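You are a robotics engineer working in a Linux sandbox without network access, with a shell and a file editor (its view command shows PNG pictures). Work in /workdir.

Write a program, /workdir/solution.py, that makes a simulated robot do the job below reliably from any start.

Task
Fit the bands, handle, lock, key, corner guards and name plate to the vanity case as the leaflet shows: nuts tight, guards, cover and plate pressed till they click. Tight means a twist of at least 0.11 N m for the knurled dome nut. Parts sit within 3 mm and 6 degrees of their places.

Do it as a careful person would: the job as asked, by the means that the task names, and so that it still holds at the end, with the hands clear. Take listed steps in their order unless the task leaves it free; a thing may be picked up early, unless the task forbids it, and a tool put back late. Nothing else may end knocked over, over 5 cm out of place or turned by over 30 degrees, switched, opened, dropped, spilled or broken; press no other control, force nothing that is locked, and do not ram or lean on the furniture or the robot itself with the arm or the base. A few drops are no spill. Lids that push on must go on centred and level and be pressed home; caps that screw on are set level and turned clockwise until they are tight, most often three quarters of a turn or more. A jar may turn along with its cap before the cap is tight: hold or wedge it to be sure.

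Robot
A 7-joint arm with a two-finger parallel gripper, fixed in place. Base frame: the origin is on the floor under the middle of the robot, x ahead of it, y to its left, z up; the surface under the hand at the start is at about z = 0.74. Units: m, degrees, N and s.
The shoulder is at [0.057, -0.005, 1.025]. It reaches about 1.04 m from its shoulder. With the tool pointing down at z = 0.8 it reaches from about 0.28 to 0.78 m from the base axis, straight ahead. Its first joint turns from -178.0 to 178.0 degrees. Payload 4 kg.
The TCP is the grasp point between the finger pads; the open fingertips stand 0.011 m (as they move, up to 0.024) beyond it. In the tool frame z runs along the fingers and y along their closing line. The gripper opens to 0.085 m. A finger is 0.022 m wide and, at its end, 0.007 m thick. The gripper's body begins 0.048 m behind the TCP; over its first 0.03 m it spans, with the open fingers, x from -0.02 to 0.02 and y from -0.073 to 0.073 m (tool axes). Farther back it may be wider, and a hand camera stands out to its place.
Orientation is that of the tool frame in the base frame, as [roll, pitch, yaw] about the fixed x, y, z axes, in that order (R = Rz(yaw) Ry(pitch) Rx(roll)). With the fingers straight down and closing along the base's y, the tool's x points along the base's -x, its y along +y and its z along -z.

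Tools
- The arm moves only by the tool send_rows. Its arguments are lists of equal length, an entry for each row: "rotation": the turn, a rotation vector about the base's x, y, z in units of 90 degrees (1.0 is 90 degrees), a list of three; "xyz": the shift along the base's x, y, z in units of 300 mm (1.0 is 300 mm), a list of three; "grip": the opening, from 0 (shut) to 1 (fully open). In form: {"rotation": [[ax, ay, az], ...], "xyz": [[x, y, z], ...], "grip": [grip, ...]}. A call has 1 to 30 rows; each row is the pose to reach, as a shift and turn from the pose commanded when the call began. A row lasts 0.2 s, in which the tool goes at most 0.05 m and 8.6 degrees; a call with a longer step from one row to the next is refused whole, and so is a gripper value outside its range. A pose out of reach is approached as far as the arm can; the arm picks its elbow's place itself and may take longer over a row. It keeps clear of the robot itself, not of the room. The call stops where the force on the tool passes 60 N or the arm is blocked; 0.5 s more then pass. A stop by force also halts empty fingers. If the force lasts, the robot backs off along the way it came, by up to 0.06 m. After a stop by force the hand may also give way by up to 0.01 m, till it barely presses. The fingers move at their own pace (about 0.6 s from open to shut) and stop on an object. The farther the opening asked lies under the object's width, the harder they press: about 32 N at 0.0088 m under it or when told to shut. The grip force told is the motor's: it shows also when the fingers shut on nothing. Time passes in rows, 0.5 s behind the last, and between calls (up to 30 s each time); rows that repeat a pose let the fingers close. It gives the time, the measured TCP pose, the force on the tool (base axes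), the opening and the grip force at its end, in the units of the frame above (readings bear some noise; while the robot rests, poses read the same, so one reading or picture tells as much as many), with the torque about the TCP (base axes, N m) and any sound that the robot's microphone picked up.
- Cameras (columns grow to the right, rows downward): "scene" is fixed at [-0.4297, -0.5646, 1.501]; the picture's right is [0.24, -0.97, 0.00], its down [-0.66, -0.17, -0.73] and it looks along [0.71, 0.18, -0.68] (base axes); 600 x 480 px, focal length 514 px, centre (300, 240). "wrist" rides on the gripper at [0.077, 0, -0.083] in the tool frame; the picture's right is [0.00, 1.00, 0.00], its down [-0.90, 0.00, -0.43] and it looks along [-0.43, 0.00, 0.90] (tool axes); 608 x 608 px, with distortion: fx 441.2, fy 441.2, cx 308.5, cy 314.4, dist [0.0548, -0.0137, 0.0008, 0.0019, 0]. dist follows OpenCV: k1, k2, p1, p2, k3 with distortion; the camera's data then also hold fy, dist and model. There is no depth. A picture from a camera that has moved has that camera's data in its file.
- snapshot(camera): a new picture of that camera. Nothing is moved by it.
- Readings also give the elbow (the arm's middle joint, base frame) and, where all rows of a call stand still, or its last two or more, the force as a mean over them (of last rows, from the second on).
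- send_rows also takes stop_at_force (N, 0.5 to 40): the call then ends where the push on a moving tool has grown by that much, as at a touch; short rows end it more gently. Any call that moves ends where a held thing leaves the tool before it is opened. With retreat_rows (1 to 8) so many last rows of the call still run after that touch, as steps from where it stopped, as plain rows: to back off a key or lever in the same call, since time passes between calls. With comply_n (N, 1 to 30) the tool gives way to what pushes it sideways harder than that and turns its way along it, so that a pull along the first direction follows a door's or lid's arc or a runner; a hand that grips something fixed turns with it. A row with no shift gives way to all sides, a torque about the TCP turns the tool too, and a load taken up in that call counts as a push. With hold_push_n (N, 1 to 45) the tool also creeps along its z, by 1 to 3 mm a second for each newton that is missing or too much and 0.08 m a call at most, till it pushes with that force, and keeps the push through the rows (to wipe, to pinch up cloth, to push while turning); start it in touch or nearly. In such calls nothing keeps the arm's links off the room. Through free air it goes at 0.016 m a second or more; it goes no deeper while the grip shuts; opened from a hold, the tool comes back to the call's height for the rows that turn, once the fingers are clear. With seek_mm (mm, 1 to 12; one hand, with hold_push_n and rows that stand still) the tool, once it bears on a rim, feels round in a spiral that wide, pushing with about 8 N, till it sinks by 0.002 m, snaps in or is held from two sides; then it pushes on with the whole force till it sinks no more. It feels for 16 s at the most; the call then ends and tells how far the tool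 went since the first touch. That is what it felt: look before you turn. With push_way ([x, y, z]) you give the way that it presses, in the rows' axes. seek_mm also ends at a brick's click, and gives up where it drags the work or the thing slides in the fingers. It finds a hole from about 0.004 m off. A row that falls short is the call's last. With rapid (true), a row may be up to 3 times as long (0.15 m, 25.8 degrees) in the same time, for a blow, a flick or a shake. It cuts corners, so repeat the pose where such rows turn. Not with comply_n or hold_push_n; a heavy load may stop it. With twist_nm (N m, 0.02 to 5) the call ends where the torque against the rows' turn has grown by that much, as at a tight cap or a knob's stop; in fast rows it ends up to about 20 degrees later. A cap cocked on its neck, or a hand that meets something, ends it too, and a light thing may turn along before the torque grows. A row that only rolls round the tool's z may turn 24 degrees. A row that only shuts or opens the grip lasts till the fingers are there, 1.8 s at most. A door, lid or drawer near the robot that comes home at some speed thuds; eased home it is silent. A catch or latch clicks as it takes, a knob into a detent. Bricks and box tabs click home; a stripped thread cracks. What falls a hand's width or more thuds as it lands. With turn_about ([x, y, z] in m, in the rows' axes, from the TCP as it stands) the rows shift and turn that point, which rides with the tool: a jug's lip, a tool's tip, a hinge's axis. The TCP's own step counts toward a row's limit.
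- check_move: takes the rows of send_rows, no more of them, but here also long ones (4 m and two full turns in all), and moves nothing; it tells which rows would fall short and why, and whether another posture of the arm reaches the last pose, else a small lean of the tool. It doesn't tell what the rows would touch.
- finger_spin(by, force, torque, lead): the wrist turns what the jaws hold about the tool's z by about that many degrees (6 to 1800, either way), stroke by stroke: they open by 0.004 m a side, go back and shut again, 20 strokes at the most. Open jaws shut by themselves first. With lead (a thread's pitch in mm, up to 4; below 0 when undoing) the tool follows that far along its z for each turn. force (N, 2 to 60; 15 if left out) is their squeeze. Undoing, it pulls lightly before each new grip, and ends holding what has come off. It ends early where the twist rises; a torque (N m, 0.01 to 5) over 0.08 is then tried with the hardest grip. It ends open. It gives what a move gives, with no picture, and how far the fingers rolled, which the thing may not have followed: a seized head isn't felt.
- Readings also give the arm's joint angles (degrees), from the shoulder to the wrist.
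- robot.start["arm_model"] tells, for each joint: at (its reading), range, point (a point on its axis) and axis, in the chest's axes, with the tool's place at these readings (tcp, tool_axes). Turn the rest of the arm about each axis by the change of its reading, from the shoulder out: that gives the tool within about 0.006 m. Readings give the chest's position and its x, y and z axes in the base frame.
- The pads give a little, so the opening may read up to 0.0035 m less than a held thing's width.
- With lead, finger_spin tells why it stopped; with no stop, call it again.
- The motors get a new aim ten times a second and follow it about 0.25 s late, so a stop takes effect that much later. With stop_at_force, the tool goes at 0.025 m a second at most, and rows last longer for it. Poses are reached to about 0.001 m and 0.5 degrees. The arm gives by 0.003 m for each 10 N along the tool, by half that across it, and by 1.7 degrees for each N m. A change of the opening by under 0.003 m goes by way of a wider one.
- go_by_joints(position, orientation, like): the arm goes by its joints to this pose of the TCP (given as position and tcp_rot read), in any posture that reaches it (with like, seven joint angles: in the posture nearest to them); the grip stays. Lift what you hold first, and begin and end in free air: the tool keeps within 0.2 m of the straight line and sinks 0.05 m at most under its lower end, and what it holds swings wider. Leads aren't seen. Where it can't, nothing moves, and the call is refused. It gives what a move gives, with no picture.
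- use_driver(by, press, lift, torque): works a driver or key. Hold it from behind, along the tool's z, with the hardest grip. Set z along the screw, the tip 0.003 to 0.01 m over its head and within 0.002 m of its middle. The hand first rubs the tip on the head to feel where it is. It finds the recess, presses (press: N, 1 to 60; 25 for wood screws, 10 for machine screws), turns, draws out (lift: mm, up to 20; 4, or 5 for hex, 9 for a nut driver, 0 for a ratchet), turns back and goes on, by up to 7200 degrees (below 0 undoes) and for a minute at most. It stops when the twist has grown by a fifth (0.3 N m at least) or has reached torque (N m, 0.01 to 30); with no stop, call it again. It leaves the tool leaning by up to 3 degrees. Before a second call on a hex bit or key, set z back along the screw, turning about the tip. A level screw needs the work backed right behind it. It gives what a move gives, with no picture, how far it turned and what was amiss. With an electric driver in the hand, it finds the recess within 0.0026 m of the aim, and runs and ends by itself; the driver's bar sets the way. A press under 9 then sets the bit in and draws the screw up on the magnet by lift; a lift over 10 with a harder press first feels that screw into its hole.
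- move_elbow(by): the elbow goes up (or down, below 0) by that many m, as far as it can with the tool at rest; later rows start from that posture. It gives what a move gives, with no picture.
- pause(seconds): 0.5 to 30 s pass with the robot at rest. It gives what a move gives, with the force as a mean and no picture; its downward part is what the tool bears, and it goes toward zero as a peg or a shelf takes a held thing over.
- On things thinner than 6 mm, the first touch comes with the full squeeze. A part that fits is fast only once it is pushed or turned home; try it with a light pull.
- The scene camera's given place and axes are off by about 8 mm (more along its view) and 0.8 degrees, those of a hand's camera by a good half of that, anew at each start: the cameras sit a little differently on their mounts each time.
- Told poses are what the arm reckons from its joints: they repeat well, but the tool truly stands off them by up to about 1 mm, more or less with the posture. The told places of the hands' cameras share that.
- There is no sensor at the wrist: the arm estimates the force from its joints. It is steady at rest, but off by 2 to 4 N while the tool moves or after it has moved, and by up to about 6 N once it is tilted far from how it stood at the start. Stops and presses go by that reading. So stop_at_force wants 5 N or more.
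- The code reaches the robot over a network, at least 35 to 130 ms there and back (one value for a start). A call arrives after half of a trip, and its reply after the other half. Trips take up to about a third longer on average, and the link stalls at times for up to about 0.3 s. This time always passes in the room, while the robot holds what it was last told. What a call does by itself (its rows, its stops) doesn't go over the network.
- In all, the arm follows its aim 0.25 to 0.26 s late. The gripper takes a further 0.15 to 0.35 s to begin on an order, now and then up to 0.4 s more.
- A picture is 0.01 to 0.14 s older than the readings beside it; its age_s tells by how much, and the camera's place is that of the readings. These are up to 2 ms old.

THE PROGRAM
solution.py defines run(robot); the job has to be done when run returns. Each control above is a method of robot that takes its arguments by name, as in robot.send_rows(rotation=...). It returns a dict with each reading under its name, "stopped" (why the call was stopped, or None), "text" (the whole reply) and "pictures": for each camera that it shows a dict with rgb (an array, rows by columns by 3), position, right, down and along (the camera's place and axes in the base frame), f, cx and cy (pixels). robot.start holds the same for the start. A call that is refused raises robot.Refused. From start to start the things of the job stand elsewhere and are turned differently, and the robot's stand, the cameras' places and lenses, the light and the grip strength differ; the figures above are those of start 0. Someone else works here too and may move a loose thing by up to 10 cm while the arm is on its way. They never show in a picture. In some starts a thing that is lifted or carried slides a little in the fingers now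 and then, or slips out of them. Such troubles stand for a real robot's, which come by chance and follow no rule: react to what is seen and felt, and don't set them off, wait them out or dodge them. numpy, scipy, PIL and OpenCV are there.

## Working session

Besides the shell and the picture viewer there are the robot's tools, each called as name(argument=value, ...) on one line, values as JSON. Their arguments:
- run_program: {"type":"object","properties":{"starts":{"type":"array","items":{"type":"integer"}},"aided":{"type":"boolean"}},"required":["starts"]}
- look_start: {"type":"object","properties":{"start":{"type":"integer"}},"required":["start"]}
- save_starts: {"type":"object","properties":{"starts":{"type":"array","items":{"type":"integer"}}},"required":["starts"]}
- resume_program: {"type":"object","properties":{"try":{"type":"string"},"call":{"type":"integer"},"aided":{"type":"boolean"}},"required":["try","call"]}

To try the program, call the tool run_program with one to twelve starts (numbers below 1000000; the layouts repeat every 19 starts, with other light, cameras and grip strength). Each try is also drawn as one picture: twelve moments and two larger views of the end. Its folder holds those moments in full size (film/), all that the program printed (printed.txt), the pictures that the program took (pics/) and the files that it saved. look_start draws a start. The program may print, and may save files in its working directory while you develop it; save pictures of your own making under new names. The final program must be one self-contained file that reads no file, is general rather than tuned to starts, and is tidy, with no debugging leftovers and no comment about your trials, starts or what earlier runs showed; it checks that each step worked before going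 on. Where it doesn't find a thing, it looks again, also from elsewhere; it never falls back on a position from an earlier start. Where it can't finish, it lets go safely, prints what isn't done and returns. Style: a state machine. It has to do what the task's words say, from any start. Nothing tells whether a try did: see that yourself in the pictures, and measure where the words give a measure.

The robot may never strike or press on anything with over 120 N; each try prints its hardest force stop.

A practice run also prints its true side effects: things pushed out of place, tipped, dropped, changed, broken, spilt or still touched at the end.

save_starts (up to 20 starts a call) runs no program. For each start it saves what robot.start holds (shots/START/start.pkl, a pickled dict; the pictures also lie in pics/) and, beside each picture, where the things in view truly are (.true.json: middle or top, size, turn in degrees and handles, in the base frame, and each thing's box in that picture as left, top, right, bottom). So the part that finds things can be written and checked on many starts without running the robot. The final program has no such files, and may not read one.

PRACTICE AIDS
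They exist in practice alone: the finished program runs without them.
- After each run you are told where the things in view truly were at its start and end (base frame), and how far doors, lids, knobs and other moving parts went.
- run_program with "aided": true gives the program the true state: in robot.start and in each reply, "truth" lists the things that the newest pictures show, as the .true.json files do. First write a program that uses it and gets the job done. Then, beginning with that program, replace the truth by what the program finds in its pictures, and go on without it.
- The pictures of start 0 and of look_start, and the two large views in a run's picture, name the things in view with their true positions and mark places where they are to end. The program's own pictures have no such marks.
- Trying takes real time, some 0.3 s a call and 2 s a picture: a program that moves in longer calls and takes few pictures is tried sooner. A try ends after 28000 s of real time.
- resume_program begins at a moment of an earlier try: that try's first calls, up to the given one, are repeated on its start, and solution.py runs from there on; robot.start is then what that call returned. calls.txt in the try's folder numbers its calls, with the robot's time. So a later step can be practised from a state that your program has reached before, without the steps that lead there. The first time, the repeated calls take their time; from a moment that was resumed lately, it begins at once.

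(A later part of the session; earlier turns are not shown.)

```bash
cd /workdir && cat src/g_find.py
```

```text
# ---------------------------------------------------------------- finding the things on the table

WOOD_TINT = np.array([0.23, 0.42])
CELL = 0.01
FLOOR_GRID = np.dstack(np.meshgrid(np.arange(-0.8, 1.3, CELL), np.arange(-1.2, 1.2, CELL), 0.0))


def colour_cast(views):
    """How far the camera's colours are off, judged by the trays."""
    wood = np.hstack([view.tints()[:2, view.material("wood") & view.open > 0] for view in views])
    return np.median(wood, axis=1) - WOOD_TINT if wood.size > 20000 else np.zeros(2)


def floor_map(views, material, z):
    """For each cell of a level, the pictures that show the material there less those that show another, over all."""
    votes = counts = 0
    for view in views:
        pixels = view.project(FLOOR_GRID + z * UP)
        seen = view.shows(pixels)
        votes = votes + seen * (2.0 * view.shows(pixels, view.material(material)) - 1)
        counts = counts + seen
    return np.float32(votes / np.maximum(counts, 1))


def spot(views, material, level, inside, outside, count=1, facing=180):
    """Rough poses at which the inside points (mm) of a big thing show its material and the outside ones don't.

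    The thing's x points away from the robot, to within facing degrees.
    """
    maps = {z: floor_map(views, material, level + z * MM) for z in {*inside[:, 2], *outside[:, 2]}}
    maps = {z: np.where(votes == 0, 0.2, (votes + 1) / 2) for z, votes in maps.items()}
    spins = np.arange(0, 360, 4)
    scores = np.zeros((len(spins), *FLOOR_GRID.shape[:2]), np.float32)
    for score, spin in zip(scores, spins):
        for points, weight in ((inside, 1.0), (outside, -0.6)):
            for (x, y, _), z in zip(np.round(apply(turn("z", spin), points) * MM / CELL).astype(int), points[:, 2]):
                score += np.roll(maps[z], (-y, -x), (0, 1)) * (weight / len(points))
        score[np.abs(wrap(heading((FLOOR_GRID - SHOULDER).T).T - spin)) > facing] = -1
    found = []
    for _ in range(count):
        k, row, column = np.unravel_index(scores.argmax(), scores.shape)
        found.append(Fit(shift(*FLOOR_GRID[row, column, :2], level) @ turn("z", spins[k]), scores.max()))
        scores[:, np.linalg.norm(FLOOR_GRID - FLOOR_GRID[row, column], axis=2) < 0.24] = -1
    return found


def spot_oblong(views, material, level, length, width, count=1):
    steps = np.linspace(-1, 1, 5)
    lattice = np.array([[a, b, 0] for a in steps for b in steps])
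    rim = lattice[np.abs(lattice).max(axis=1) == 1]
    return spot(views, material, level, lattice * (length / 2 - 10, width / 2 - 10, 0),
                rim * (length / 2 + 10, width / 2 + 10, 0), count)


def best_views(shape, T, views, count):
    """The pictures that show the most of a thing."""
    lengths = [view.outline(shape, T)[3].sum() for view in views]
    return [views[i] for i in np.argsort(lengths)[::-1][:count] if lengths[i] > 0.3 * max(lengths)]


def home_in(shape, views, guesses, radius, sigma, slack=5):
    """The best fit of a big thing that is within the radius of one of the guesses."""
    views = best_views(shape, guesses[0], views, 3)
    starts = search(shape, views[0], guesses, radius, slack) if views else []
    fits = [fit(shape, views, start.pose, sigma, (12, 8, 8, 5, 3, 2)) for start in starts]
    return max(fits, key=lambda f: f.score, default=Fit(guesses[0]))


def find_case(views, table):
    rough, = spot_oblong(views, "red", table + CASE_SIZE[2] * MM, *CASE_SIZE[:2])
    guesses = [rough.pose @ turn("z", a + b) for a in (0, 180) for b in range(-12, 13, 2)]
    return home_in(CASE, views, guesses, 0.04, leeway(10, 10, 0.5, 3))


def find_leaflet(views, table):
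    def on_board(places):
        return apply(LEAFLET_LEAN, [(0, y, z) for y, z in places]).round()

    heights = (10, 60, 120, 180, 240)
    inside = on_board(itertools.product(np.linspace(-200, 200, 13), heights))
    outside = np.vstack([on_board(itertools.product((-230, 230), heights)), [(-20, y, 0) for y in range(-200, 201, 50)]])
    rough, = spot(views, "print", table, inside, outside, facing=70)
    traced = [view.traced(view.material("print")) for view in views]
    guesses = [rough.pose @ turn("z", a) for a in range(-10, 11, 2)]
    found = home_in(LEAFLET, traced, guesses, 0.04, leeway(20, 0.3, 0.05, 3), 9)
    dbg("leaflet", rough, found)  #DBG
    return [Thing(LEAFLET_STAND, found.pose if found.score > 0.3 else rough.pose)] if rough.score > 0.4 else []


def find_trays(views, table):
    trays = []
    for rough in spot_oblong(views, "wood", table + 9 * MM, *np.ptp(BOARD, axis=0)[:2], count=2):
        guesses = [moved(rough.pose, -9 * MM * UP) @ turn("z", a + b) for a in (0, 180) for b in range(-6, 7, 2)]
        fits = [(home_in(shape, views, guesses, 0.025, leeway(10, 0.5, 0.1, 3)), shape) for shape in (RAIL_TRAY, BLOCK_TRAY)]
        found, shape = max(fits, key=lambda item: item[0].score)
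        if found.score > 0.4:
            trays.append(Thing(shape, found.pose))
    return trays


def hand_eye(views, cases):
    """How the hand's camera sits off its told place, and the case's pose, from the case as each picture has it."""
    seen = [inv(view.camera) @ T for view, T in zip(views, cases)]
    level = shift(*cases[0][:3, 3]) @ turn("z", heading(cases[0][:3, 0]))

    def misses(x):
        errors = [inv(level @ nudge(x[6:])) @ view.tool @ CAMERA_MOUNT @ nudge(x[:6]) @ C for view, C in zip(views, seen)]
        return np.r_[np.ravel([np.r_[E[:3, 3], rotvec(E)] / leeway(0.3, 0.3, 0.1, 0.05) for E in errors]),
                     x / np.r_[leeway(5, 8, 0.5, 0.5), leeway(50, 50, 0.15, 5)]]

    x = least_squares(misses, np.zeros(12), x_scale=1e-3, loss="soft_l1").x
    return nudge(x[:6]), level @ nudge(x[6:])


def label_agrees(views, T):
    """Whether a name plate at T shows its pale label, or else its brass back, in the picture that faces it best."""
    view = max(views, key=lambda view: abs(unit(apply(inv(T), view.eye))[2]))
    middle = view.cover_of([apply(T, slab(30, 8, 3, 4) * MM)]) & view.open > 0
    return not middle.any() or (np.median(view.tints()[1, middle]) < 0.55) == (apply(inv(T), view.eye)[2] > 0)


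@dataclass(eq=False)
class Part(Thing):
    kind: Kind = None
    score: float = 0.0
    failed: list = field(default_factory=list)      # the grasps that have not worked
    place: np.ndarray = None                        # its seat in the case's frame
    fallen: bool = False                            # whether it may lie in any way and on anything
    set_aside: int = 0                              # how often it has been put down to be taken anew


@dataclass
class Blot:
    """A patch of one material in a picture."""
    view: View
    pixels: tuple
    place: np.ndarray
    size: float
    area: float     # mm squared

    def lies_on(self, things):
        return self.view.cover_of([solid for thing in things for solid in thing.solids])[self.pixels].mean() > 0.2


class Table:
    """What is known of the things on the table."""

    def __init__(self, case):
        self.case = Thing(CASE_BODY, case)
        self.level = case[2, 3] - CASE_SIZE[2] * MM
        self.trays, self.loose, self.fitted = [], [], []
        self.fixtures = [Thing(ROBOT_STAND, shift(*SHOULDER))]
        self.bare = None
        self.mirages = []       # parts that a closer look has not borne out

    def standing(self, T):
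        """The pose next to T in which the case stands level on the table."""
        return shift(*T[:2, 3], self.level + CASE_SIZE[2] * MM) @ turn("z", heading(T[:3, 0]))

    def mounted(self, without=None):
        return [Thing(part.shape, self.case.pose @ part.pose) for part in self.fitted if part is not without]

    def room(self, without=None):
        things = [self.case, *self.fixtures, *self.trays, *self.loose, *self.mounted(without)]
        return Room(self.level, [thing for thing in things if thing is not without])

    def unblocked(self, views, middle, radius, without=None):
        """The pictures that face a place, with all that may stand before it as screens."""
        things = [t for t in (self.case, *self.fixtures, *self.loose, *self.mounted()) if t is not without]
        return [view.screened(screens(things, view.eye, middle, radius)) for view in views
                if view.shows(view.project(middle + ring(radius / 2, 0, sides=6))).any()]

    def ground(self, places):
        """The heights of what things at these places would lie on."""
        feet, height = places * (1, 1, 0) + (self.level + 4 * MM) * UP, 0
        for thing, top in ((self.case, CASE_SIZE[2]), *((tray, 9) for tray in self.trays)):
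            height = np.maximum(height, top * (depth_outside(thing.planes[0], feet) < 0))
        return self.level + height * MM

    def overlap(self, kind, T, without):
        """How deep (mm) a part at T would be in the table or in other things."""
        corners, cores = apply(T, kind.shape.corners), apply(T, kind.shape.cores)
        depths = [self.level - corners[:, 2].min()]
        depths += [-depth_outside(thing.planes[0], corners).min() for thing in (self.case, *self.fixtures)]
        for part, thing in zip(self.loose + self.fitted, self.loose + self.mounted()):
            if part is not without and part.kind is not HOLDERS.get(kind):
                depths += [0.02 for planes in thing.planes if depth_outside(planes, cores).min() < -0.5 * MM]
        return max(depths) / MM

    def merit(self, kind, views, found):
        """How well a fit explains the pictures: by its edges, and by filling a patch of its material."""
        fill, overlap = [], []
        for view in views:
            cover = view.cover_of([apply(found.pose, solid) for solid in kind.shape.solids]) & view.open
            patch = view.material(kind.material)
            both = np.count_nonzero(cover & patch)
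            around = cv2.dilate(cover, np.ones((15, 15), np.uint8)) & patch
            fill.append(both / (np.count_nonzero(cover) + 1))
            overlap.append(both / (np.count_nonzero(cover | around) + 1))
        return (2 * found.score + max(overlap)) / 3 * min(max(fill) / 0.6, 1)

    def best_fit(self, kind, views, starts, without, by_edges):
        """The best of the fits from these poses; by_edges tells whether they will do without the right colour."""
        fits = [fit(kind.shape, views, T, leeway(6, 6, 6, 8), (10, 8, 5, 3, 2)) for T in starts]
        if kind is PLATE:
            over = shift(*kind.shape.middle) @ turn("x", 180) @ shift(*-kind.shape.middle)
            fits = [found if label_agrees(views, found.pose) else
                    fit(kind.shape, views, found.pose @ over, leeway(2, 2, 3, 3)) for found in fits]
        longest = max([found.score * found.length for found in fits] + [1])
        for found in fits:
            unusual = lean(found.pose[:3, 2]) > kind.rests[0][0] + 35
            found.raw = found.score  #DBG
            found.score = (max(self.merit(kind, views, found), by_edges * (found.score + kind.faintness - 0.2))
                           - 0.25 * (1 - found.score * found.length / longest) - 0.02 * unusual
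                           - max(self.overlap(kind, found.pose, without) - 4, 0) / 30)
        self.last_fits = fits  #DBG
        return max(fits, key=lambda f: f.score, default=Fit(np.eye(4)))

    def alike(self, kind, place, radius, without):
        """The known parts near a place that are of the same material as a kind."""
        return [thing for part, thing in zip(self.loose + self.fitted, self.loose + self.mounted())
                if part.kind.material == kind.material and part is not without
                and np.linalg.norm(thing.middle - place) < radius + thing.shape.radius]

    def match(self, kind, views, place, radius, without=None, hint=None, lead=None):
        """The best fit of a kind of part that lies as the hint has it, or at rest within the radius of a place."""
        views = self.unblocked(views, place, kind.shape.radius + radius, without)
        foot = shift(*place[:2], self.ground(place))
        views = best_views(kind.shape, foot @ kind.lying(0, 0) if hint is None else hint, views, 3)
        if not views:
            return Fit(foot)
        lead = lead or views[0]
        step = min(15, round(0.3 / kind.shape.radius))
        slack = 2 * round(0.0016 * lead.scale(place)) + 1
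        alike = self.alike(kind, place, radius + kind.shape.radius, without)
        unexplained = lead.open & ~lead.halo_of([solid for thing in alike for solid in thing.solids]) if alike else None
        starts = [] if hint is None else [hint]
        for rests, count in ((kind.rests[:1], 2), (kind.rests[1:], 3)):
            guesses = [foot @ turn("z", a) @ kind.lying(tilt, side) for tilt, side in rests
                       for a in range(0, 360 if tilt % 180 else int(kind.symmetry) or 1, step)]
            starts += [start.pose for start in search(kind.shape, lead, guesses, radius, slack, count, unexplained)]
        return self.best_fit(kind, views, starts, without, hint is not None)

    def ransack(self, kind, views, place, radius, hints=(), without=None):
        """The best fit of a kind of part within the radius of a place, however it lies and whatever it lies on."""
        shape, room = kind.shape, self.room(without)
        views = self.unblocked(views, place, shape.radius + radius, without)
        step = max(0.0014, shape.radius / 40)
        columns = np.dstack(np.meshgrid(*[np.arange(-radius, radius, step)] * 2, 0.0)).reshape(-1, 3)
        columns = columns[np.linalg.norm(columns, axis=1) < radius] + place * (1, 1, 0)
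        places = (columns + np.arange(self.level + MM, self.level + 0.15, 2 * step)[:, None, None] * UP).reshape(-1, 3)
        rise = places[:, 2] - self.ground(places)
        propped = cKDTree(room.points).query(places, distance_upper_bound=shape.radius + 0.003)[0] < 1
        places = places[(rise > 0) & (propped | (rise < np.median(np.ptp(shape.corners, axis=0)) / 2 + 0.012))]
        if not views:
            return Fit(shift(*place))
        bare = [view.without_edges_of([*room.things, Thing(CASE, self.case.pose)]) for view in views]
        loose = [solid for part in self.loose if part is not without for solid in part.solids]
        patches = [view.material(kind.material) & ~view.halo_of(loose) & (kind is not KEY) for view in views]
        starts = [start.pose for start in hunt(shape, bare, patches, kind.attitudes(), places, self.level, 16)]
        starts += [T for T in hints if np.linalg.norm((apply(T, shape.middle) - place)[:2]) < radius]
        return self.best_fit(kind, bare if kind is KEY else views, starts, without, kind is KEY)

    def refine(self, part, views, guess):
        """The pose of a loose part, taken to lie flat unless the pictures speak against it."""
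        views = self.unblocked(views, part.middle, part.shape.radius, part)
        guesses = [guess @ shift(y=y * MM) for y in ((0, -2, 2) if part.kind is KEY else (0,))]
        free = max((fit(part.shape, views, T, leeway(2, 2, 4, 4), (5, 3, 2, 2)) for T in guesses), key=lambda f: f.score)
        up = free.pose[:3, :3] @ max(part.kind.resting_ups, key=lambda up: up @ free.pose[2, :3])
        middle = shift(*apply(free.pose, part.shape.middle))
        level = middle @ righting(up) @ inv(middle) @ free.pose
        flat = fit(part.shape, views, level, leeway(2, 2, 0.02, 4), (4, 3, 2))
        dbg("refine", free, flat)  #DBG
        shot(views[0], [(part.shape, free.pose)], "refine")  #DBG
        found = flat if lean(up) < 7 and flat.score > free.score - 0.025 else free
        foot = min(apply(found.pose, part.shape.corners), key=itemgetter(2))
        sunk = self.ground(foot) - foot[2]
        return Fit(moved(found.pose, sunk * (0 < sunk < 3 * MM) * UP), found.score, found.length)

    def blots(self, views, material):
        """The patches of a material that no known thing accounts for."""
        known = [solid for thing in (*self.fixtures, *self.loose, *self.mounted()) for solid in thing.solids]
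        known += [apply(self.case.pose, solid) for solid in CASE_TRIM]
        found = []
        for view in views:
            ahead = [solid for solid in known if apply(inv(view.camera), solid)[:, 2].max() > 0.05]
            mask = view.material(material) & ~view.halo_of(ahead)
            count, labels, stats, centres = cv2.connectedComponentsWithStats(mask)
            for k in range(1, count):
                place = view.on_level(centres[k], self.case.pose[2, 3] + 0.008)
                if self.ground(place) < self.level + 0.05:
                    place = view.on_level(centres[k], self.level + 0.015)
                scale = np.linalg.norm(place - view.eye) / view.focal[0]
                size, area = np.hypot(*stats[k, 2:4]) * scale, stats[k, 4] * (scale / MM) ** 2
                if area > 90 and size < 0.35 and self.over_table(place):
                    cut = np.any(cv2.dilate(np.uint8(labels == k), None) > view.open)
                    found.append((scale + cut, Blot(view, np.nonzero(labels == k), place, size, area)))
        return [blot for _, blot in sorted(found, key=cost_of)]

    def outlying(self, places, wings=0.0):
        """How far places are outside the area between the case, the trays and the leaflet, drawn out by wings."""
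        standing = np.vstack([apply(t.pose, t.shape.corners) for t in (self.case, *self.trays, *self.fixtures[1:])])
        along = wings * unit(self.trays[0].middle - self.trays[-1].middle) if self.trays else 0
        rim = ConvexHull(np.vstack([standing + along, standing - along])[:, :2]).equations
        return (places[..., :2] @ rim[:, :2].T + rim[:, 2]).max(axis=-1)

    def over_table(self, place):
        near = np.linalg.norm(FLOOR_GRID[..., :2] - place[:2], axis=2) < 0.05
        within_reach = np.linalg.norm((place - SHOULDER)[:2]) < 1.0
        return within_reach and (self.outlying(place) < 0.01 or self.bare[near].mean() > 0.15)

    def free_spots(self, part):
        """A few places within easy reach where there is room for the part and the hand, with their costs."""
        inland = cv2.erode(np.uint8(self.bare), np.ones((9, 9), np.uint8)) > 0
        for tray in self.trays:
            inland |= depth_outside(tray.planes[0], FLOOR_GRID + (self.level + 4 * MM) * UP) < 0
        inland &= self.outlying(FLOOR_GRID, 0.2) < -0.03
        cells = FLOOR_GRID[inland] + (self.level + 4 * MM) * UP
        points = self.room(part).points
        space = cKDTree(points[:, :2]).query(cells[:, :2])[0] - min(part.shape.radius, 0.045)
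        walls = cKDTree(points[points[:, 2] > self.level + 0.06, :2]).query(cells[:, :2])[0]
        for thing in (self.case, *self.fixtures):
            space[depth_outside(thing.planes[0], cells) < 0] = 0
        reach = np.linalg.norm((cells - SHOULDER)[:, :2], axis=1)
        cost = ((reach - 0.5) / 0.16) ** 2 + 0.02 / np.maximum(space, 1e-4) + (0.07 / (walls + 1e-4)) ** 2
        spots = []
        while len(spots) < 4 and cost.min(initial=9) < 5:
            cell = cells[cost.argmin()]
            spots.append((np.r_[cell[:2], self.ground(cell)], cost.min()))
            cost[np.linalg.norm(cells - cell, axis=1) < 0.09] = 9
        return spots

    def missing(self, kind):
        return (sum(k is kind for k, _ in LEAFLET_STEPS)
                - sum(part.kind is kind for part in self.loose + self.fitted))

    def look_on_trays(self, views):
        """Add the parts that stand in places of their own on a tray."""
        for kind in TRAY_SEATS:
            for tray, place in self.tray_seats(kind):
                found = fit(kind.shape, [view.screened(tray.planes) for view in views], place, leeway(1.5, 0.5, 2, 2), (4, 3, 2))
                if found.score + kind.faintness > RECOGNISED and found.length > 40:
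                    self.admit(Part(kind.shape, found.pose, kind, found.score + kind.faintness))

    def tray_seats(self, kind):
        return [(tray, tray.pose @ TRAY_SEATS[kind]) for tray in self.trays if tray.shape is BLOCK_TRAY and kind in TRAY_SEATS]

    def likely_places(self, kind, views):
        """Where blots of a kind's material lie, those most like it in size first, and how far off it may be."""
        places = []
        for blot in sorted(self.blots(views, kind.material), key=lambda blot: abs(np.log(blot.size / kind.shape.radius / 2))):
            if all(np.linalg.norm(blot.place - place) > radius + kind.shape.radius / 2 for place, radius in places):
                places.append((blot.place, min(abs(blot.size / 2 - kind.shape.radius) + 0.025, 0.065)))
        return places

    def seek(self, kind, views, place, hints):
        """Add the likeliest part of a kind that is not yet known, from close pictures of a place."""
        hints = [*hints, *(T for _, T in self.tray_seats(kind))]
        near = [(other, radius) for other, radius in self.likely_places(kind, views)
                if 0.05 < np.linalg.norm((other - place)[:2]) < 0.25]
        parts = []
        for middle, radius in [(place, 0.065), *near[:3]]:
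            if all(part.score < 0.7 for part in parts):
                found = self.ransack(kind, views, middle, radius, hints)
                dbg("ransack", kind.name, found)  #DBG
                parts.append(Part(kind.shape, found.pose, kind, found.score))
        any(part.score > RECOGNISED and self.admit(part) for part in sorted(parts, key=lambda part: -part.score))

    def take_stock(self, views):
        """Add the parts that show in the pictures and are not yet known."""
        for material in ("brass", "dark", "leather", "steel", "label"):
            kinds = [kind for kind in dict.fromkeys(k for k, _ in LEAFLET_STEPS[len(self.fitted):]) if kind.material == material]
            if any(self.missing(kind) > 0 for kind in kinds):
                tried = []
                while self.recognise(views, kinds, self.blots(views, material), tried):
                    pass
        self.loose.sort(key=lambda part: part.score)
        for part in list(self.loose):
            if self.missing(part.kind) < 0:
                self.loose.remove(part)

    def recognise(self, views, kinds, blots, tried):
        """Add the parts that the blots turn out to be, and note the places of the other blots as tried."""
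        new = []
        for blot in blots:
            if blot.lies_on(new) or sum(np.linalg.norm(blot.place - place) < 0.02 for place in tried) > 1:
                continue
            fits = [(self.match(kind, views, blot.place, min(abs(blot.size / 2 - kind.shape.radius) + 0.015, 0.08),
                                lead=blot.view), kind)
                    for kind in kinds if blot.area > 0.12 * (kind.shape.radius / MM) ** 2]
            found, kind = max(fits, key=lambda item: item[0].score, default=(Fit(None), None))
            if found.score > RECOGNISED and self.admit(Part(kind.shape, found.pose, kind, found.score)):
                new.append(self.loose[-1])
            else:
                tried.append(blot.place)
        return new

    def admit(self, part):
        """Add a part, unless another is there already or closer looks have spoken against it."""
        def near(other):
            return np.linalg.norm(other.middle - part.middle) < 0.012

        doubts = sum(near(other) and other.kind is part.kind for other in self.mirages)
        if any(map(near, self.loose)) or doubts and part.score < RECOGNISED + 0.12 * doubts:
            return False
        self.loose.append(part)
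        return True


RECOGNISED = 0.5
```

```bash
cd /workdir && sed -n 1,330p src/h_job.py
```

```text
# ---------------------------------------------------------------- the job

class State(Enum):
    SURVEY = auto()         # find the case and the leaflet from high up
    CALIBRATE = auto()      # work out how the hand's camera sits, and find the parts
    CHOOSE = auto()         # choose the part for the leaflet's next step
    SEARCH = auto()         # look for a part whose place is not known
    INSPECT = auto()        # measure how the part lies
    PLAN = auto()           # choose a grasp and a seat
    PICK = auto()
    SET_ASIDE = auto()      # put the part down where it can be taken in a better way
    ALIGN = auto()          # bring the part over its seat by sight
    INSERT = auto()         # lower it by touch
    PRESS = auto()
    SCREW = auto()
    VERIFY = auto()
    REVIEW = auto()         # look the finished case over
    CENTRE = auto()
    RECOVER = auto()
    FINISH = auto()
    END = auto()


TABLE_GUESS = 0.74
SURVEY_HEIGHT = 0.48
SURVEY_STOPS = [(0.43, a) for a in (54, 18, -18, -54)] + [(0.70, a) for a in (-60, -36, -12, 12, 36, 60)]
CALIBRATION_STOPS = ((0.27, -140, 25), (0.25, -70, 8), (0.25, 0, 30), (0.22, 0, 0), (0.25, 70, 8), (0.27, 140, 25))
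PATIENCE = 10               # setbacks in one step after which the job is given up
TOLERANCE = 3 * MM, 6.0


class Job:
    """A state machine: each state is a method that gives the next state or raises Setback."""

    def __init__(self, robot):
        self.arm = Arm(robot)
        self.todo = list(LEAFLET_STEPS)
        self.table = None
        self.cast = np.zeros(2)
        self.views = []         # the latest pictures of what is being worked on
        self.part = None
        self.grasp = None
        self.step = None        # the leaflet's step that the part is on its way to, if it is not to be set aside
        self.held = None        # the pose of the part in the tool's frame
        self.astray = None      # where a part that has gone missing was last known to be
        self.setbacks = self.reviews = 0
        self.attempts = 0       # at fitting the part as it is held now

    def run(self):
        state = State.SURVEY
        state = getattr(self, "first", state)  #DBG
        while state is not State.END:
            dbg("==", state.name, self.todo and self.todo[0][0].name); keep(self, state.name)  #DBG
            try:
                state = getattr(self, state.name.lower())()
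            except (Setback, self.arm.robot.Refused) as setback:
                dbg("SETBACK", state.name, self.todo and self.todo[0][0].name, setback)  #DBG
                self.setbacks += 1
                if state is State.FINISH:
                    state = State.END
                elif self.setbacks < PATIENCE:
                    state = State.RECOVER
                else:
                    print(f"Giving up: {setback}.")
                    state = State.FINISH
        if self.todo:
            print("Not done:", ", ".join(kind.name for kind, _ in self.todo))

    # ------------------------------------------------------------ looking

    def look(self):
        view = self.arm.look()
        view.balance(self.cast)
        return view

    def look_at(self, points, distance, count=2, without=None):
        """Pictures of the points from so many sides."""
        arm, views = self.arm, []
        for _ in range(count):
            T = viewpoint(points, distance, self.table.room(without), arm, [view.eye for view in views])
            arm.travel(T, self.table.room())
            if self.held is None and arm.asked < WIDE_OPEN:
                arm.grip(WIDE_OPEN)
            views.append(self.look())
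        return views

    def sweep(self, middle):
        """Pictures from high up of the table to both sides of a heading."""
        self.arm.line(moved(self.arm.aim, UP * max(TABLE_GUESS + 0.37 - self.arm.aim[2, 3], 0)))
        views = []
        for radius, bearing in SURVEY_STOPS:
            eye = shift(*SHOULDER[:2], TABLE_GUESS + SURVEY_HEIGHT) @ turn("z", middle + bearing) @ shift(radius)
            T = eye @ turn("z", -90) @ turn("x", 180) @ inv(CAMERA_MOUNT)
            if joints_for(T) is not None:
                self.arm.jump(T)
                views.append(self.look())
        return views

    def see_case(self, views, part=None):
        """Follow the case, which may have slid a little; tell if it shows about where it was."""
        table = self.table
        things = [thing for thing in table.mounted() + table.loose if thing.middle[2] > table.case.pose[2, 3] - 0.01]
        things += [part] if part else []
        if self.held is not None:
            things.append(Thing(self.part.shape, views[-1].tool @ self.held))
        views = [view.screened([planes for thing in things for planes in thing.planes]) for view in views]
        guess = table.standing(table.case.pose)
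        found = fit(CASE, views, guess, leeway(0.7, 0.25, 0.05, 0.2))
        if found.score < 0.7 and found.length > 300:
            guesses = [guess @ turn("z", a) for a in (0, -1, 1, -2, 2, -4, 4)]
            slid = home_in(CASE, views, guesses, 0.02, leeway(3, 0.25, 0.05, 1))
            found = slid if slid.score > found.score + 0.05 and slid.length > 300 else found
        dbg("case", found, inv(table.case.pose) @ found.pose)  #DBG
        seen = found.length > 100 and found.score > (0.5 if found.length > 300 else 0.7)
        if seen:
            table.case.pose = found.pose
        return seen

    def check_case(self):
        """Step back to see the whole case, and find it anew if it has been moved."""
        table = self.table
        for distance in (0.27, 0.42, 0.27):
            views = self.look_at(apply(table.case.pose, CASE.corners), distance, 1)
            if distance > 0.4:
                found = find_case(views, table.level)
                dbg("CASE ANEW", found)  #DBG
                if found.score > 0.25:
                    table.case.pose = table.standing(found.pose)
            elif self.see_case(views):
                return
        raise Setback("the case is not to be seen")

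    def see_held(self, view):
        """Measure how the part sits in the fingers, where it may have slid or swung."""
        part, pinch = self.part, self.grasp.pinch
        if not self.arm.holds(pinch.width):
            raise Setback(f"the {part.kind.name} is not in the fingers")
        guess = view.tool @ self.held
        middle = apply(guess, part.shape.middle)
        view = view.among_fingers(screens([self.table.case, *self.table.mounted()], view.eye, middle, part.shape.radius))
        if pinch.width < 3:
            return self.see_edge_on(view)
        axes = view.tool @ shift(*(self.held @ pinch.axes)[:3, 3])
        play = 0.3 if pinch.flat else 2

        def fit_from(T, along, deep, swing):
            return fit(part.shape, [view], T, np.r_[along * MM, 0.5 * MM, deep * MM, np.radians([play, swing, play])], axes=axes)

        slides = [axes @ shift(x * MM, 0, z * MM) @ turn("y", a) @ inv(axes) @ guess
                  for x, z, a in itertools.product(range(-9, 10, 3), range(-6, 7, 3), (-24, -14, -6, 0, 6, 14, 24))]
        slides.sort(key=lambda T: -nearness(part.shape, view, T))
        fits = [(fit_from(guess, 1, 0.05, 0.2), 0.11 * pinch.flat), (fit_from(guess, 2, 0.4, 3 if part.kind.symmetry else 0.3), 0.07)]
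        fits += [(fit_from(T, 3, 1.5, 6), 0.0) for T in slides[:7]]
        evidence = [agreement(part.shape, [view], f.pose, 2.5, (0.3, 1))[0] + likelier for f, likelier in fits]
        found, _ = fits[np.argmax(evidence)]
        dbg("held", found, inv(axes) @ found.pose @ inv(guess) @ axes, "alt", *evidence[:2], max(evidence[2:]))  #DBG
        if np.argmax(evidence) > 1: dbg("SLID", part.kind.name)  #DBG
        shot(view, [(part.shape, found.pose)], "held")  #DBG
        if found.score < 0.3:
            raise Setback(f"the {part.kind.name} does not sit in the fingers as it should")
        self.hold(inv(view.tool) @ found.pose)

    def see_edge_on(self, view):
        """The key shows only its edge between the pads, which tells no more than how far its tip has moved."""
        def evidence(x):
            share, length = agreement(self.part.shape, [view], view.tool @ shift(x * MM) @ self.held, 1.5)
            return (share - 0.33) * length + (x == 0) * (6 if self.attempts else 22)

        x = max(np.arange(-9, 9.1, 0.5), key=evidence)
        dbg("held edge on", float(x), "SLID" * bool(x))  #DBG
        self.hold(shift(x * MM) @ self.held)

    def see_holders(self, view):
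        """How far the parts that this one goes into sit off their seats, as a move in the case's frame."""
        table, places, offsets = self.table, [], []
        for holder, thing in zip(table.fitted, table.mounted()):
            if holder.kind is HOLDERS.get(self.part.kind):
                others = [table.case, Thing(self.part.shape, view.tool @ self.held), *table.mounted(holder)]
                seen = view.screened(screens(others, view.eye, thing.middle, thing.shape.radius))
                found = fit(thing.shape, [seen], table.case.pose @ holder.place, leeway(0.5, 0.03, 0.05, 1), (4, 3, 2))
                dbg("holder", found, inv(table.case.pose @ holder.place) @ found.pose, inv(holder.place) @ holder.pose)  #DBG
                at = inv(table.case.pose) @ found.pose if found.score > 0.5 else holder.pose
                places.append(holder.place[:2, 3])
                offsets.append(np.clip((at - holder.place)[:2, 3], -0.8 * MM, 0.8 * MM))
        if not places:
            return np.eye(4)
        span = places[-1] - places[0]
        return shift(*np.mean(offsets, axis=0)) @ turn("z", heading(span + offsets[-1] - offsets[0]) - heading(span))

    def see_fitted(self, part, views):
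        """The fit of a part near its seat."""
        table = self.table
        place = table.case.pose @ part.place
        others = [table.case, *table.loose, *table.mounted(part)]
        middle = apply(place, part.shape.middle)
        views = [view.screened(screens(others, view.eye, middle, part.shape.radius)) for view in views]
        if part.kind is KEY:
            fits = [fit(part.shape, views, place @ leaning, leeway(0.7, 0.4, 0.2, 0.3)) for leaning in KEY_LEANINGS]
        else:
            fits = [fit(part.shape, views, place @ shift(x * MM), leeway(2, 0.4, 0.4, 2)) for x in (0, -3, 3)]
        found = max(fits, key=lambda f: f.score + 0.03 * (f is fits[0]))
        dbg("fitted", part.kind.name, found, inv(place) @ found.pose)  #DBG
        shot(views[0], [(part.shape, found.pose), (CASE, table.case.pose)], "verify")  #DBG
        return found

    # ------------------------------------------------------------ states that find things

    def survey(self):
        scene = View(self.arm.robot.snapshot(camera="scene")["pictures"]["scene"])
        rough, = spot_oblong([scene], "red", TABLE_GUESS + CASE_SIZE[2] * MM, *CASE_SIZE[:2])
        self.views = self.sweep(heading((rough.pose if rough.score > 0.3 else self.arm.pose)[:3, 3] - SHOULDER))
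        self.cast = self.cast + colour_cast(self.views)
        for view in self.views:
            view.balance(self.cast)
        case = find_case(self.views, TABLE_GUESS)
        dbg("case", case)  #DBG
        if case.score < 0.2:
            raise Setback("the case is not to be seen")
        self.table = Table(case.pose)
        self.table.fixtures += find_leaflet(self.views, self.table.level)
        return State.CALIBRATE

    def calibrate(self):
        """Find how the hand's camera sits from pictures of the case, and then all things in the pictures so far."""
        case, room = self.table.case.pose, self.table.room()
        views, fits = [], []
        for distance, facing, tilt in CALIBRATION_STOPS:
            facing += heading(case[:3, 3] - SHOULDER)
            poses = [aimed(case[:3, 3], case[:3, 3] + d * (turn("z", facing) @ turn("y", a))[:3, 2], facing)
                     for d in (distance, distance + 0.05) for a in (tilt, tilt - 12, tilt + 12)]
            free = [T for T in poses if joints_for(T) is not None and room.clearance(T, WIDE_OPEN) > 45]
            if free:
                self.arm.travel(free[0], room)
                views.append(self.look())
                guesses = [moved(case, z * UP) @ turn("z", a + b) for z in (0, -0.008, 0.008) for a in (0, 180) for b in (0, -2, 2)]
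                fits.append(home_in(CASE, views[-1:], guesses, 0.025, leeway(10, 10, 2, 2)))
                dbg("calibration", fits[-1])  #DBG
        good = [(view, found.pose) for view, found in zip(views, fits) if found.score > 0.7]
        if len(good) < 4:
            raise Setback("the case is not where it was")
        self.arm.camera_error, case = hand_eye(*zip(*good))
        dbg("hand eye", self.arm.camera_error, case)  #DBG
        self.views += views
        for view in self.views:
            view.camera = view.tool @ CAMERA_MOUNT @ self.arm.camera_error
        self.table = table = Table(case)
        table.fixtures += find_leaflet(self.views, table.level)
        table.trays = find_trays(self.views, table.level)
        table.bare = floor_map(self.views, "table", table.level) > 0
        table.look_on_trays(self.views)
        table.take_stock(self.views)
        dbg("stock", len(table.fixtures), len(table.trays), len(table.loose), *table.loose)  #DBG
        return State.CHOOSE

    def choose(self):
        if not self.todo:
            return State.REVIEW
        parts = [part for part in self.table.loose if part.kind is self.todo[0][0]]
        if not parts or self.astray is not None:
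            return State.SEARCH
        on_case = self.table.case.pose[2, 3] - 0.02
        self.part = max(parts, key=lambda part: part.score - 0.2 * len(part.failed) + 9 * (part.middle[2] > on_case))
        return State.INSPECT

    def search(self):
        """Look for a part: round its last place, over the whole table, and closely at all that is like it."""
        table, kind = self.table, self.todo[0][0]
        known = list(table.loose)

        def turns_up(place=None, distance=0.0):
            if place is not None:
                place = np.r_[place[:2], table.ground(place) + 0.01]
                with contextlib.suppress(Setback):
                    views = self.look_at(place + ring(distance / 4.5, 0, sides=8), distance, 3)
                    table.seek(kind, views, place, [T for T, _ in self.seats(kind)[::24 if kind is NUT else 1]])
            self.part = next((part for part in table.loose if part.kind is kind and part not in known), None)
            return self.part is not None

        def elsewhere():
            views = self.sweep(heading(table.case.pose[:3, 3] - SHOULDER) + wrap(11 * self.setbacks + 11, 36))
            table.take_stock(views)
            dbg("stock", *table.loose)  #DBG
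            return turns_up() or any(turns_up(place, 0.22 + 0.8 * kind.shape.radius)
                                     for place, _ in table.likely_places(kind, views)[:3 + self.setbacks])

        if not (turns_up(self.astray, 0.24 + 0.08 * (self.setbacks % 2) + kind.shape.radius / 2) or elsewhere()):
            raise Setback(f"a {kind.name} is not to be seen")
        self.part.fallen = True
        return State.INSPECT

    def inspect(self):
        part, table = self.part, self.table
        corners = apply(part.pose, part.shape.corners)
        self.views = self.look_at(corners, 0.165 + 0.8 * part.shape.radius, 2 + part.fallen, part)
        found = Fit(part.pose) if part.fallen else table.match(part.kind, self.views, part.middle, 0.01, part, part.pose)
        if found.score < 0.65 - part.kind.faintness:
            found = table.ransack(part.kind, self.views, part.middle, 0.025, [part.pose, found.pose], part)
        dbg("match", part.kind.name, found)  #DBG
        if found.score < RECOGNISED:
            table.loose.remove(part)
            table.mirages.append(part)
            self.astray = part.middle if self.astray is None else self.astray
            raise Setback(f"the {part.kind.name} is not where it was")
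        part.pose = found.pose
        part.pose, part.score, self.astray = table.refine(part, self.views, found.pose).pose, found.score, None
        return State.PLAN

    def seats(self, kind):
        """The poses, with costs, at which a kind of part is still to be fitted."""
        return [(T, 0.0) for other, place in self.todo if other is kind for T in kind.twins(self.table.case.pose @ place)]

    def plan(self):
        part, table = self.part, self.table
        case, room = table.case.pose, table.room(part)
        grasp = direct = best_grasp(part.kind, [(part.pose, 0.0)], self.seats(part.kind), room, part.failed)
        if direct.cost > (20 if part.kind is KEY else 4 + 3 * part.set_aside) and part.set_aside < 8:
            grasp = interim_grasp(part.kind, part.pose, table.free_spots(part), self.seats(part.kind), room, part.failed) or direct
        if grasp.goal is None:
            part.score -= 0.3
            raise Setback(f"there is no way to take the {part.kind.name}")
        self.grasp, self.step = grasp, None
        if grasp is direct:
            self.step = min((step for step in self.todo if step[0] is part.kind),
                            key=lambda step: gap(case @ step[1], grasp.goal)[0])
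            part.place = inv(case) @ grasp.goal
            if part.kind is NUT:
                start = inv(case) @ stroke_start(case @ self.step[1], room) @ inv(grasp.tool)
                part.place = pose(start[:3, :3], part.place[:3, 3])
        dbg("grasp", part.kind.name, float(grasp.pinch.width), grasp.tool, float(grasp.opening), grasp.cost, direct.cost, self.step and self.step[1], grasp.goal)  #DBG
        return State.PICK
```

```bash
cd /workdir && sed -n 331,620p src/h_job.py; cat dev/x_chaos.py; cat dev/build.sh
```

```text
    # ------------------------------------------------------------ states that handle a part

    def hold(self, held):
        self.held = held
        self.arm.load = None if held is None else apply(held, self.part.shape.corners)

    def let_go(self):
        arm = self.arm
        self.part.pose = arm.pose @ self.held
        arm.grip(self.grasp.pinch.width + LET_GO)
        self.hold(None)
        self.table.loose.append(self.part)
        arm.line(arm.aim @ shift(z=-0.035), step=0.012)

    def pick(self):
        arm, part, grasp, table = self.arm, self.part, self.grasp, self.table
        width = grasp.pinch.width
        part.failed.append(grasp.tool)
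        arm.grip(grasp.opening)
        arm.travel(part.pose @ grasp.tool @ shift(z=-0.035), table.room())
        view = self.look()
        found = table.refine(part, [view, *self.views], part.pose)
        share, length = agreement(part.shape, table.unblocked([view], part.middle, part.shape.radius, part), found.pose, 2)
        dbg("before grasp", found, (share, length))  #DBG
        if length > 40 and share < 0.4:
            raise Setback(f"the {part.kind.name} has been moved")
        part.pose = found.pose
        take = part.pose @ grasp.tool
        arm.line(take @ shift(z=-0.018))
        if arm.feel(take, 8, 0.004) and gap(arm.pose, take)[0] > 2 * MM:
            raise Setback("the fingers have met something")
        if grasp.pinch.under and table.room(part).clearance(take, width) < 1.6:
            arm.grip(width + 2.5)
            arm.feel(moved(arm.aim, -3 * MM * UP), 5)
        dbg("at grasp", inv(take) @ arm.pose)  #DBG
        arm.grip(width - 10)
        if not arm.holds(width):
            raise Setback(f"the fingers have missed the {part.kind.name}")
        table.loose.remove(part)
        self.hold(shift(z=(inv(arm.pose) @ take)[2, 3]) @ inv(grasp.tool))
        self.attempts = 0
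        if arm.feel(moved(arm.aim, 0.03 * UP), 8, 0.005):
            if self.step is None or gap(part.pose, table.case.pose @ part.place)[0] > 6 * MM:
                self.let_go()
                raise Setback(f"the {part.kind.name} is stuck")
            arm.line(take)
            if part.kind is NUT:
                return State.SCREW
            self.let_go()
            return State.VERIFY
        if not arm.holds(width):
            raise Setback(f"the {part.kind.name} is not in the fingers")
        part.failed.pop()
        return State.ALIGN if self.step else State.SET_ASIDE

    def set_aside(self):
        arm, goal = self.arm, self.grasp.goal
        arm.travel(moved(goal @ inv(self.held), 0.035 * UP), self.table.room())
        if not self.attempts:
            self.see_held(self.look())
        arm.line(moved(goal @ inv(self.held), (0.03 if self.attempts else 0.012) * UP))
        arm.feel(moved(goal @ inv(self.held), -0.014 * UP), 5)
        self.part.set_aside += 1
        self.let_go()
        return State.INSPECT

    def over_seat(self, height):
        """The tool's pose with the part so high (mm) over its seat; a guard comes in from outside its corner."""
        aside = np.clip(height / 12, 0, 1.7) * MM if self.part.kind is GUARD else 0
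        return self.grasp.goal @ shift(aside, aside, height * MM) @ inv(self.held)

    def height(self):
        """How high (mm) the held part is over its seat."""
        return (inv(self.grasp.goal) @ self.arm.pose @ self.held)[2, 3] / MM

    def leeway_up(self):
        """How high (mm) over its seat the part may come to a stop and yet be in."""
        kind = self.part.kind
        return NUT_TRAVEL + 3.3 if kind is NUT else 1.5 if kind.fastening else max(1.5, kind.entry / 3)

    def align(self):
        arm, part, grasp, table = self.arm, self.part, self.grasp, self.table
        grasp.goal, checked = table.case.pose @ part.place, False
        for height in part.kind.entry + np.array([45, 6, 6, 6, 6]):
            arm.travel(self.over_seat(height), table.room())
            view = self.look()
            self.see_held(view)
            if not self.see_case([view]) and not checked:
                self.check_case()
                checked = True
            grasp.goal = table.case.pose @ self.see_holders(view) @ part.place
            if best_place(inv(self.held), [(grasp.goal, 0.0)], table.room(), grasp.pinch.width, {0: 6},
                          self.leeway_up() + 1, 0.0, FULL_SPAN)[1] is None:
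                self.attempts += 1
                raise Setback(f"the {part.kind.name} cannot be fitted as it is held")
            distance, angle = gap(self.over_seat(height), arm.aim)
            if height < part.kind.entry + 10 and distance < 2.5 * MM and angle < 3:
                return State.INSERT
        raise Setback(f"the {part.kind.name} does not keep still")

    def insert(self):
        arm, kind = self.arm, self.part.kind
        seated = self.leeway_up()
        arm.clicks = 0
        arm.line(self.over_seat(kind.entry + 3))
        arm.feel(self.over_seat(-4), 6)
        dbg("lowered", kind.name, inv(self.grasp.goal) @ arm.pose @ self.held, arm.clicks, arm.stopped[:20])  #DBG
        if not arm.clicks and self.height() > seated:
            arm.push(8, seek_mm=2 + min(self.setbacks, 2) + (kind is KEY))
            dbg("SOUGHT", kind.name, inv(self.grasp.goal) @ arm.pose @ self.held, arm.clicks, arm.stopped)  #DBG
        if not arm.clicks and kind is not NUT:
            self.see_held(self.look())
            dbg("seated", inv(self.grasp.goal) @ arm.pose @ self.held)  #DBG
            if self.height() > seated + 0.8 or kind.misfit(arm.pose @ self.held, self.grasp.goal)[1] > TOLERANCE[1]:
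                raise Setback(f"the {kind.name} does not go in")
        if kind.fastening:
            return State.SCREW if kind.fastening == "screw" else State.PRESS
        if kind is HANDLE:
            arm.feel(self.over_seat(self.height() + 0.7), 8, 0.001)
        self.let_go()
        return State.VERIFY

    def press(self):
        """Press the part till it clicks: first as it is held, then with the fingertips on top of it."""
        arm = self.arm
        for force in (10, 18):
            if not arm.clicks:
                arm.push(force)
                dbg("PUSHED", force, self.height(), arm.clicks)  #DBG
        holding = arm.pose
        self.let_go()
        if not arm.clicks:
            above = arm.aim
            arm.grip(self.grasp.pinch.width - 14)
            arm.feel(holding, 6, 0.004)
            for force in (15, 25, 35):
                if not arm.clicks:
                    arm.push(force)
                    dbg("PRESSED", force, inv(holding) @ arm.pose, arm.clicks)  #DBG
            arm.line(above, step=0.012)
        if not arm.clicks:
            raise Setback(f"the {self.part.kind.name} has not clicked")
        return State.VERIFY

    def screw(self):
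        """Run the nut down and tighten it, and feel from its height whether it has come home.

        The fingers alone slip on the nut before it is safely tight, so for the last strokes their tips
        press the bridge down; the stack then springs back against the nut.
        """
        arm, part = self.arm, self.part
        opening = NUT_WIDTH + LET_GO
        place = self.table.case.pose @ part.place
        start = pose((place @ self.grasp.tool)[:3, :3], apply(place, (fingertip(NUT_WIDTH) + 2.5) * MM * UP))
        arm.push(4, STROKE)
        arm.grip(opening)
        self.hold(None)
        part.pose = place
        self.table.loose.append(part)
        rest = NUT_TRAVEL
        while True:
            for height in np.arange(rest, -THREAD_PITCH / 2, -THREAD_PITCH * 3 * STROKE / 360):
                arm.line(moved(start, max(height, 0) * MM * UP))
                arm.ratchet(3, STROKE, opening)
            for _ in range(2):
                arm.line(moved(start, -2 * MM * UP))
                arm.grip(0)
                bridge = arm.push(8, STROKE - 4)[2, 3]
                arm.grip(opening)
                arm.line(moved(start, 0.5 * MM * UP) @ turn("z", STROKE - 4))
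            arm.line(start)
            arm.ratchet(2, STROKE, opening)
            arm.line(moved(start, 0.02 * UP))
            arm.grip(0)
            arm.feel(moved(start, 0.008 * UP), 5)
            before, rest = rest, (arm.push(5)[2, 3] - bridge) / MM - NUT_HEIGHT
            dbg("nut rest", rest, (bridge - start[2, 3]) / MM)  #DBG
            arm.line(moved(start, 0.035 * UP), step=0.012)
            arm.grip(opening)
            if -1 < rest < 0.1 or abs(rest) < 1 and before - rest < 0.25:
                return State.VERIFY
            if rest < -1 or before - rest < 0.25:
                part.pose = moved(place, rest * MM * UP)
                raise Setback("the nut has not taken the thread")

    def verify(self):
        part, table = self.part, self.table
        table.loose.remove(part)
        try:
            for count in (2, 3) if part.kind is KEY else (0, 2):
                corners = apply(part.pose, part.shape.corners)
                views = self.look_at(corners, 0.18 + 0.6 * part.shape.radius, count) or [self.look()]
                self.see_case(views, part)
                found = self.see_fitted(part, views)
                distance, angle = part.kind.misfit(found.pose, table.case.pose @ part.place)
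                if found.score > 0.5 and distance < TOLERANCE[0] - 0.5 * MM and angle < TOLERANCE[1] - 1:
                    break
            else:
                raise Setback(f"the {part.kind.name} does not sit in its place")
        except Setback:
            table.loose.append(part)
            raise
        part.pose = inv(table.case.pose) @ found.pose
        table.fitted.append(part)
        self.todo = [step for step in self.todo if step is not self.step]
        self.setbacks = 0
        return State.CHOOSE

    def review(self):
        """See that all parts are still in their places; the handle and the key are free to have moved."""
        table = self.table
        views = self.look_at(apply(table.case.pose, CASE.corners), 0.27, 3)
        self.see_case(views)
        self.reviews += 1
        for part in table.fitted:
            found = self.see_fitted(part, views)
            off = inv(table.case.pose @ part.place) @ found.pose
            if part.kind is HANDLE and abs(off[0, 3]) > 1.5 * MM and found.score > 0.5 and self.reviews < 3:
                self.part, part.pose = part, inv(table.case.pose) @ found.pose
                return State.CENTRE
            if part.kind is KEY and self.reviews < 3 and (found.score < 0.4 or gap(off, np.eye(4))[1] > TOLERANCE[1] - 1):
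                self.part, part.pose, self.step = part, found.pose, (KEY, part.place)
                table.fitted.remove(part)
                table.loose.append(part)
                self.todo.append(self.step)
                return State.VERIFY
        return State.FINISH

    def centre(self):
        """Slide the handle back to the middle of its saddles."""
        arm, part, table = self.arm, self.part, self.table
        at, goal = table.case.pose @ part.pose, table.case.pose @ part.place
        grasp = self.grasp = best_grasp(part.kind, [(at, 0.0)], [(goal, 0.0)], table.room(part))
        if grasp.goal is None:
            raise Setback("there is no way to take the handle")
        arm.grip(grasp.opening)
        arm.travel(at @ grasp.tool @ shift(z=-0.035), table.room())
        if not arm.feel(at @ grasp.tool, 8, 0.004):
            arm.grip(grasp.pinch.width - 10)
            arm.feel(moved(arm.aim, -(inv(goal) @ at)[0, 3] * goal[:3, 0]), 6, 0.001)
            arm.grip(grasp.opening)
        arm.line(arm.aim @ shift(z=-0.035), step=0.012)
        return State.REVIEW

    # ------------------------------------------------------------ states for when something has gone wrong

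    def recover(self):
        """Back away, and go on with the part that is still in the hand or else with empty fingers."""
        arm, table = self.arm, self.table
        if table is None or table.bare is None:
            return State.SURVEY
        arm.rest()
        if self.held is not None and arm.opening < arm.asked + 0.9:
            self.astray = apply(arm.pose @ self.held, self.part.shape.middle)
            self.hold(None)
        if self.held is None:
            if table.room().clearance(arm.pose, arm.opening) < 15:
                arm.grip(max(arm.opening + 4, self.grasp and self.grasp.opening or 0))
                arm.line(arm.aim @ shift(z=-0.04), step=0.012)
            return State.CHOOSE
        if table.room().clearance(arm.pose, arm.opening, arm.load) < 15:
            arm.feel(moved(arm.aim, 0.04 * UP), 10, 0.005)
        self.attempts += 1
        if self.step and self.attempts < 3:
            return State.ALIGN
        tumble = Tumble(self.part.kind, self.part.pose)
        spots = [(place, cost + 3 * (np.linalg.norm(place - self.grasp.goal[:3, 3]) < 0.05))
                 for place, cost in table.free_spots(self.part)]
        self.grasp.goal = tumble.goal(inv(self.held), arm.opening, spots, self.seats(self.part.kind), table.room())
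        self.step = None
        return State.FINISH if self.grasp.goal is None else State.SET_ASIDE

    def finish(self):
        """Put down what is still in the hand, and take the hand clear of everything."""
        arm = self.arm
        if self.held is not None:
            arm.feel(moved(arm.aim, (self.table.level - arm.aim[2, 3]) * UP), 5, 0.005)
            self.let_go()
        arm.line(moved(arm.aim, np.clip(TABLE_GUESS + 0.25 - arm.aim[2, 3], 0, 0.15) * UP))
        return State.END


def run(robot):
    Job(robot).run()
# practice only: drops parts on purpose to exercise the recovery
PATIENCE = 6
_CH = {"at": None, "left": {}, "rng": None}
_MODES = {
 "A": ([0, 1, 2, 3, 15, 16, 17, 18], {GUARD: 3, BARREL: 2, PLATE: 2, COVER: 2, KEY: 2}),
 "B": ([4, 5, 6, 7, 8, 9, 10, 11], {BAND: 2, SADDLE: 2, HANDLE: 1, BRIDGE: 2, NUT: 2}),
}
_ORDER = "AB"
_init0, _pick0, _follow0, _jump0, _insert0, _finish0, _plan0 = Job.__init__, Job.pick, Arm.follow, Arm.jump, Job.insert, Job.finish, Job.plan
def _init1(self, robot):
    seed = int(abs(np.sum(robot.start["pictures"]["scene"]["position"]) + robot.start["pictures"]["wrist"]["f"]) * 1e4)
    _CH["rng"] = np.random.default_rng(seed); mode = {4417465: 'B', 4436645: 'B', 4417278: 'A', 4422645: 'A', 4418156: 'A', 4436698: 'A', 4418889: 'A', 4420108: 'A', 4416038: 'B', 4417067: 'B', 4437690: 'B', 4419001: 'B'}.get(seed, _ORDER[_CH["rng"].integers(len(_ORDER))])
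    idx, _CH["left"] = _MODES[mode]; _CH["left"] = dict(_CH["left"]); print("mode", mode)
    steps = [LEAFLET_STEPS[i] for i in idx]
    LEAFLET_STEPS[:] = steps + [s for i, s in enumerate(LEAFLET_STEPS) if i not in idx]
    _init0(self, robot); self.todo = steps
def _pick1(self):
    _CH["at"] = None
    nxt = _pick0(self); kind = self.part.kind
    n = sum(k is kind for k, _ in self.todo)
    if nxt is State.ALIGN and _CH["left"].get(kind, 0) >= n:
        _CH["left"][kind] -= 1; _CH["at"] = self.arm.reading["time"] + _CH["rng"].uniform(0, 6.5)
    return nxt
def _drop(arm, rows, k):
    _CH["at"] = None
    rows = (rows[:k + 4] + [rows[:k + 4][-1]] * 4)[:k + 4]
    wide = min(arm.opening + 14, 85)
    try: _follow0(arm, rows, [arm.asked] * k + [wide] * 4)
    except Setback: pass
    dbg("DROP", _CH["job"].part.kind.name, arm.pose); _CH["job"].setbacks = 0; _CH["job"].part.set_aside = 0
    arm.load, load = None, arm.load; _follow0(arm, [arm.aim], [wide], tied=True); arm.load = load
    raise Setback("chaos")
def _follow1(arm, path, openings=None, tied=False, **options):
    if _CH["at"] is not None and arm.load is not None and path and not options and not openings:
        k = int((_CH["at"] - arm.reading["time"]) / 0.2)
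        if k < len(path) + 2: _drop(arm, path, int(np.clip(k, 0, len(path) - 1)))
    return _follow0(arm, path, openings, tied, **options)
def _jump1(arm, T):
    if _CH["at"] is not None and arm.load is not None:
        q = joints_for(T, FULL_SPAN); share = (_CH["at"] - arm.reading["time"]) / (1 + np.abs(q - arm.joints).max() / 35)
        if share < 1:
            path = swing(arm.joints, q); path = [T for A, B in zip([arm.aim] + path[1:], path[1:]) for T in straight(A, B, 0.045, 8)[1:]]
            _drop(arm, path, int(max(share, 0) * len(path)))
    _jump0(arm, T)
def _insert1(self):
    if _CH["at"] is not None: _drop(self.arm, [self.arm.aim], 0)
    dbg("READY", self.part.kind.name)
    return _insert0(self)
def _screw1(self):
    self.let_go(); self.todo = []
    return State.FINISH
def _finish1(self):
    _CH["at"] = None
    _finish0(self)
    if not self.todo: return State.END
    kind = self.todo[0][0]; dbg("GAVE UP", kind.name)
    self.todo = [] if kind in (BAND, SADDLE, BRIDGE, BARREL) and False else [s for s in self.todo if s[0] is not kind]
    self.setbacks = 0; self.last_seen = None
    return State.CHOOSE if self.todo else State.END
def _plan1(self):
    _CH["job"] = self
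    return _plan0(self)
Job.__init__, Job.pick, Arm.follow, Arm.jump, Job.insert, Job.finish, Job.screw, Job.plan = _init1, _pick1, _follow1, _jump1, _insert1, _finish1, _screw1, _plan1
Job.review = lambda self: State.FINISH
#!/bin/bash
# build.sh dev|final
cd /workdir
if [ "$1" = final ]; then cat src/*.py | grep -v '#DBG' > solution.py; else cat src/*.py dev/hooks.py $2 > solution.py; fi
python3 -m py_compile solution.py && wc -l solution.py
```

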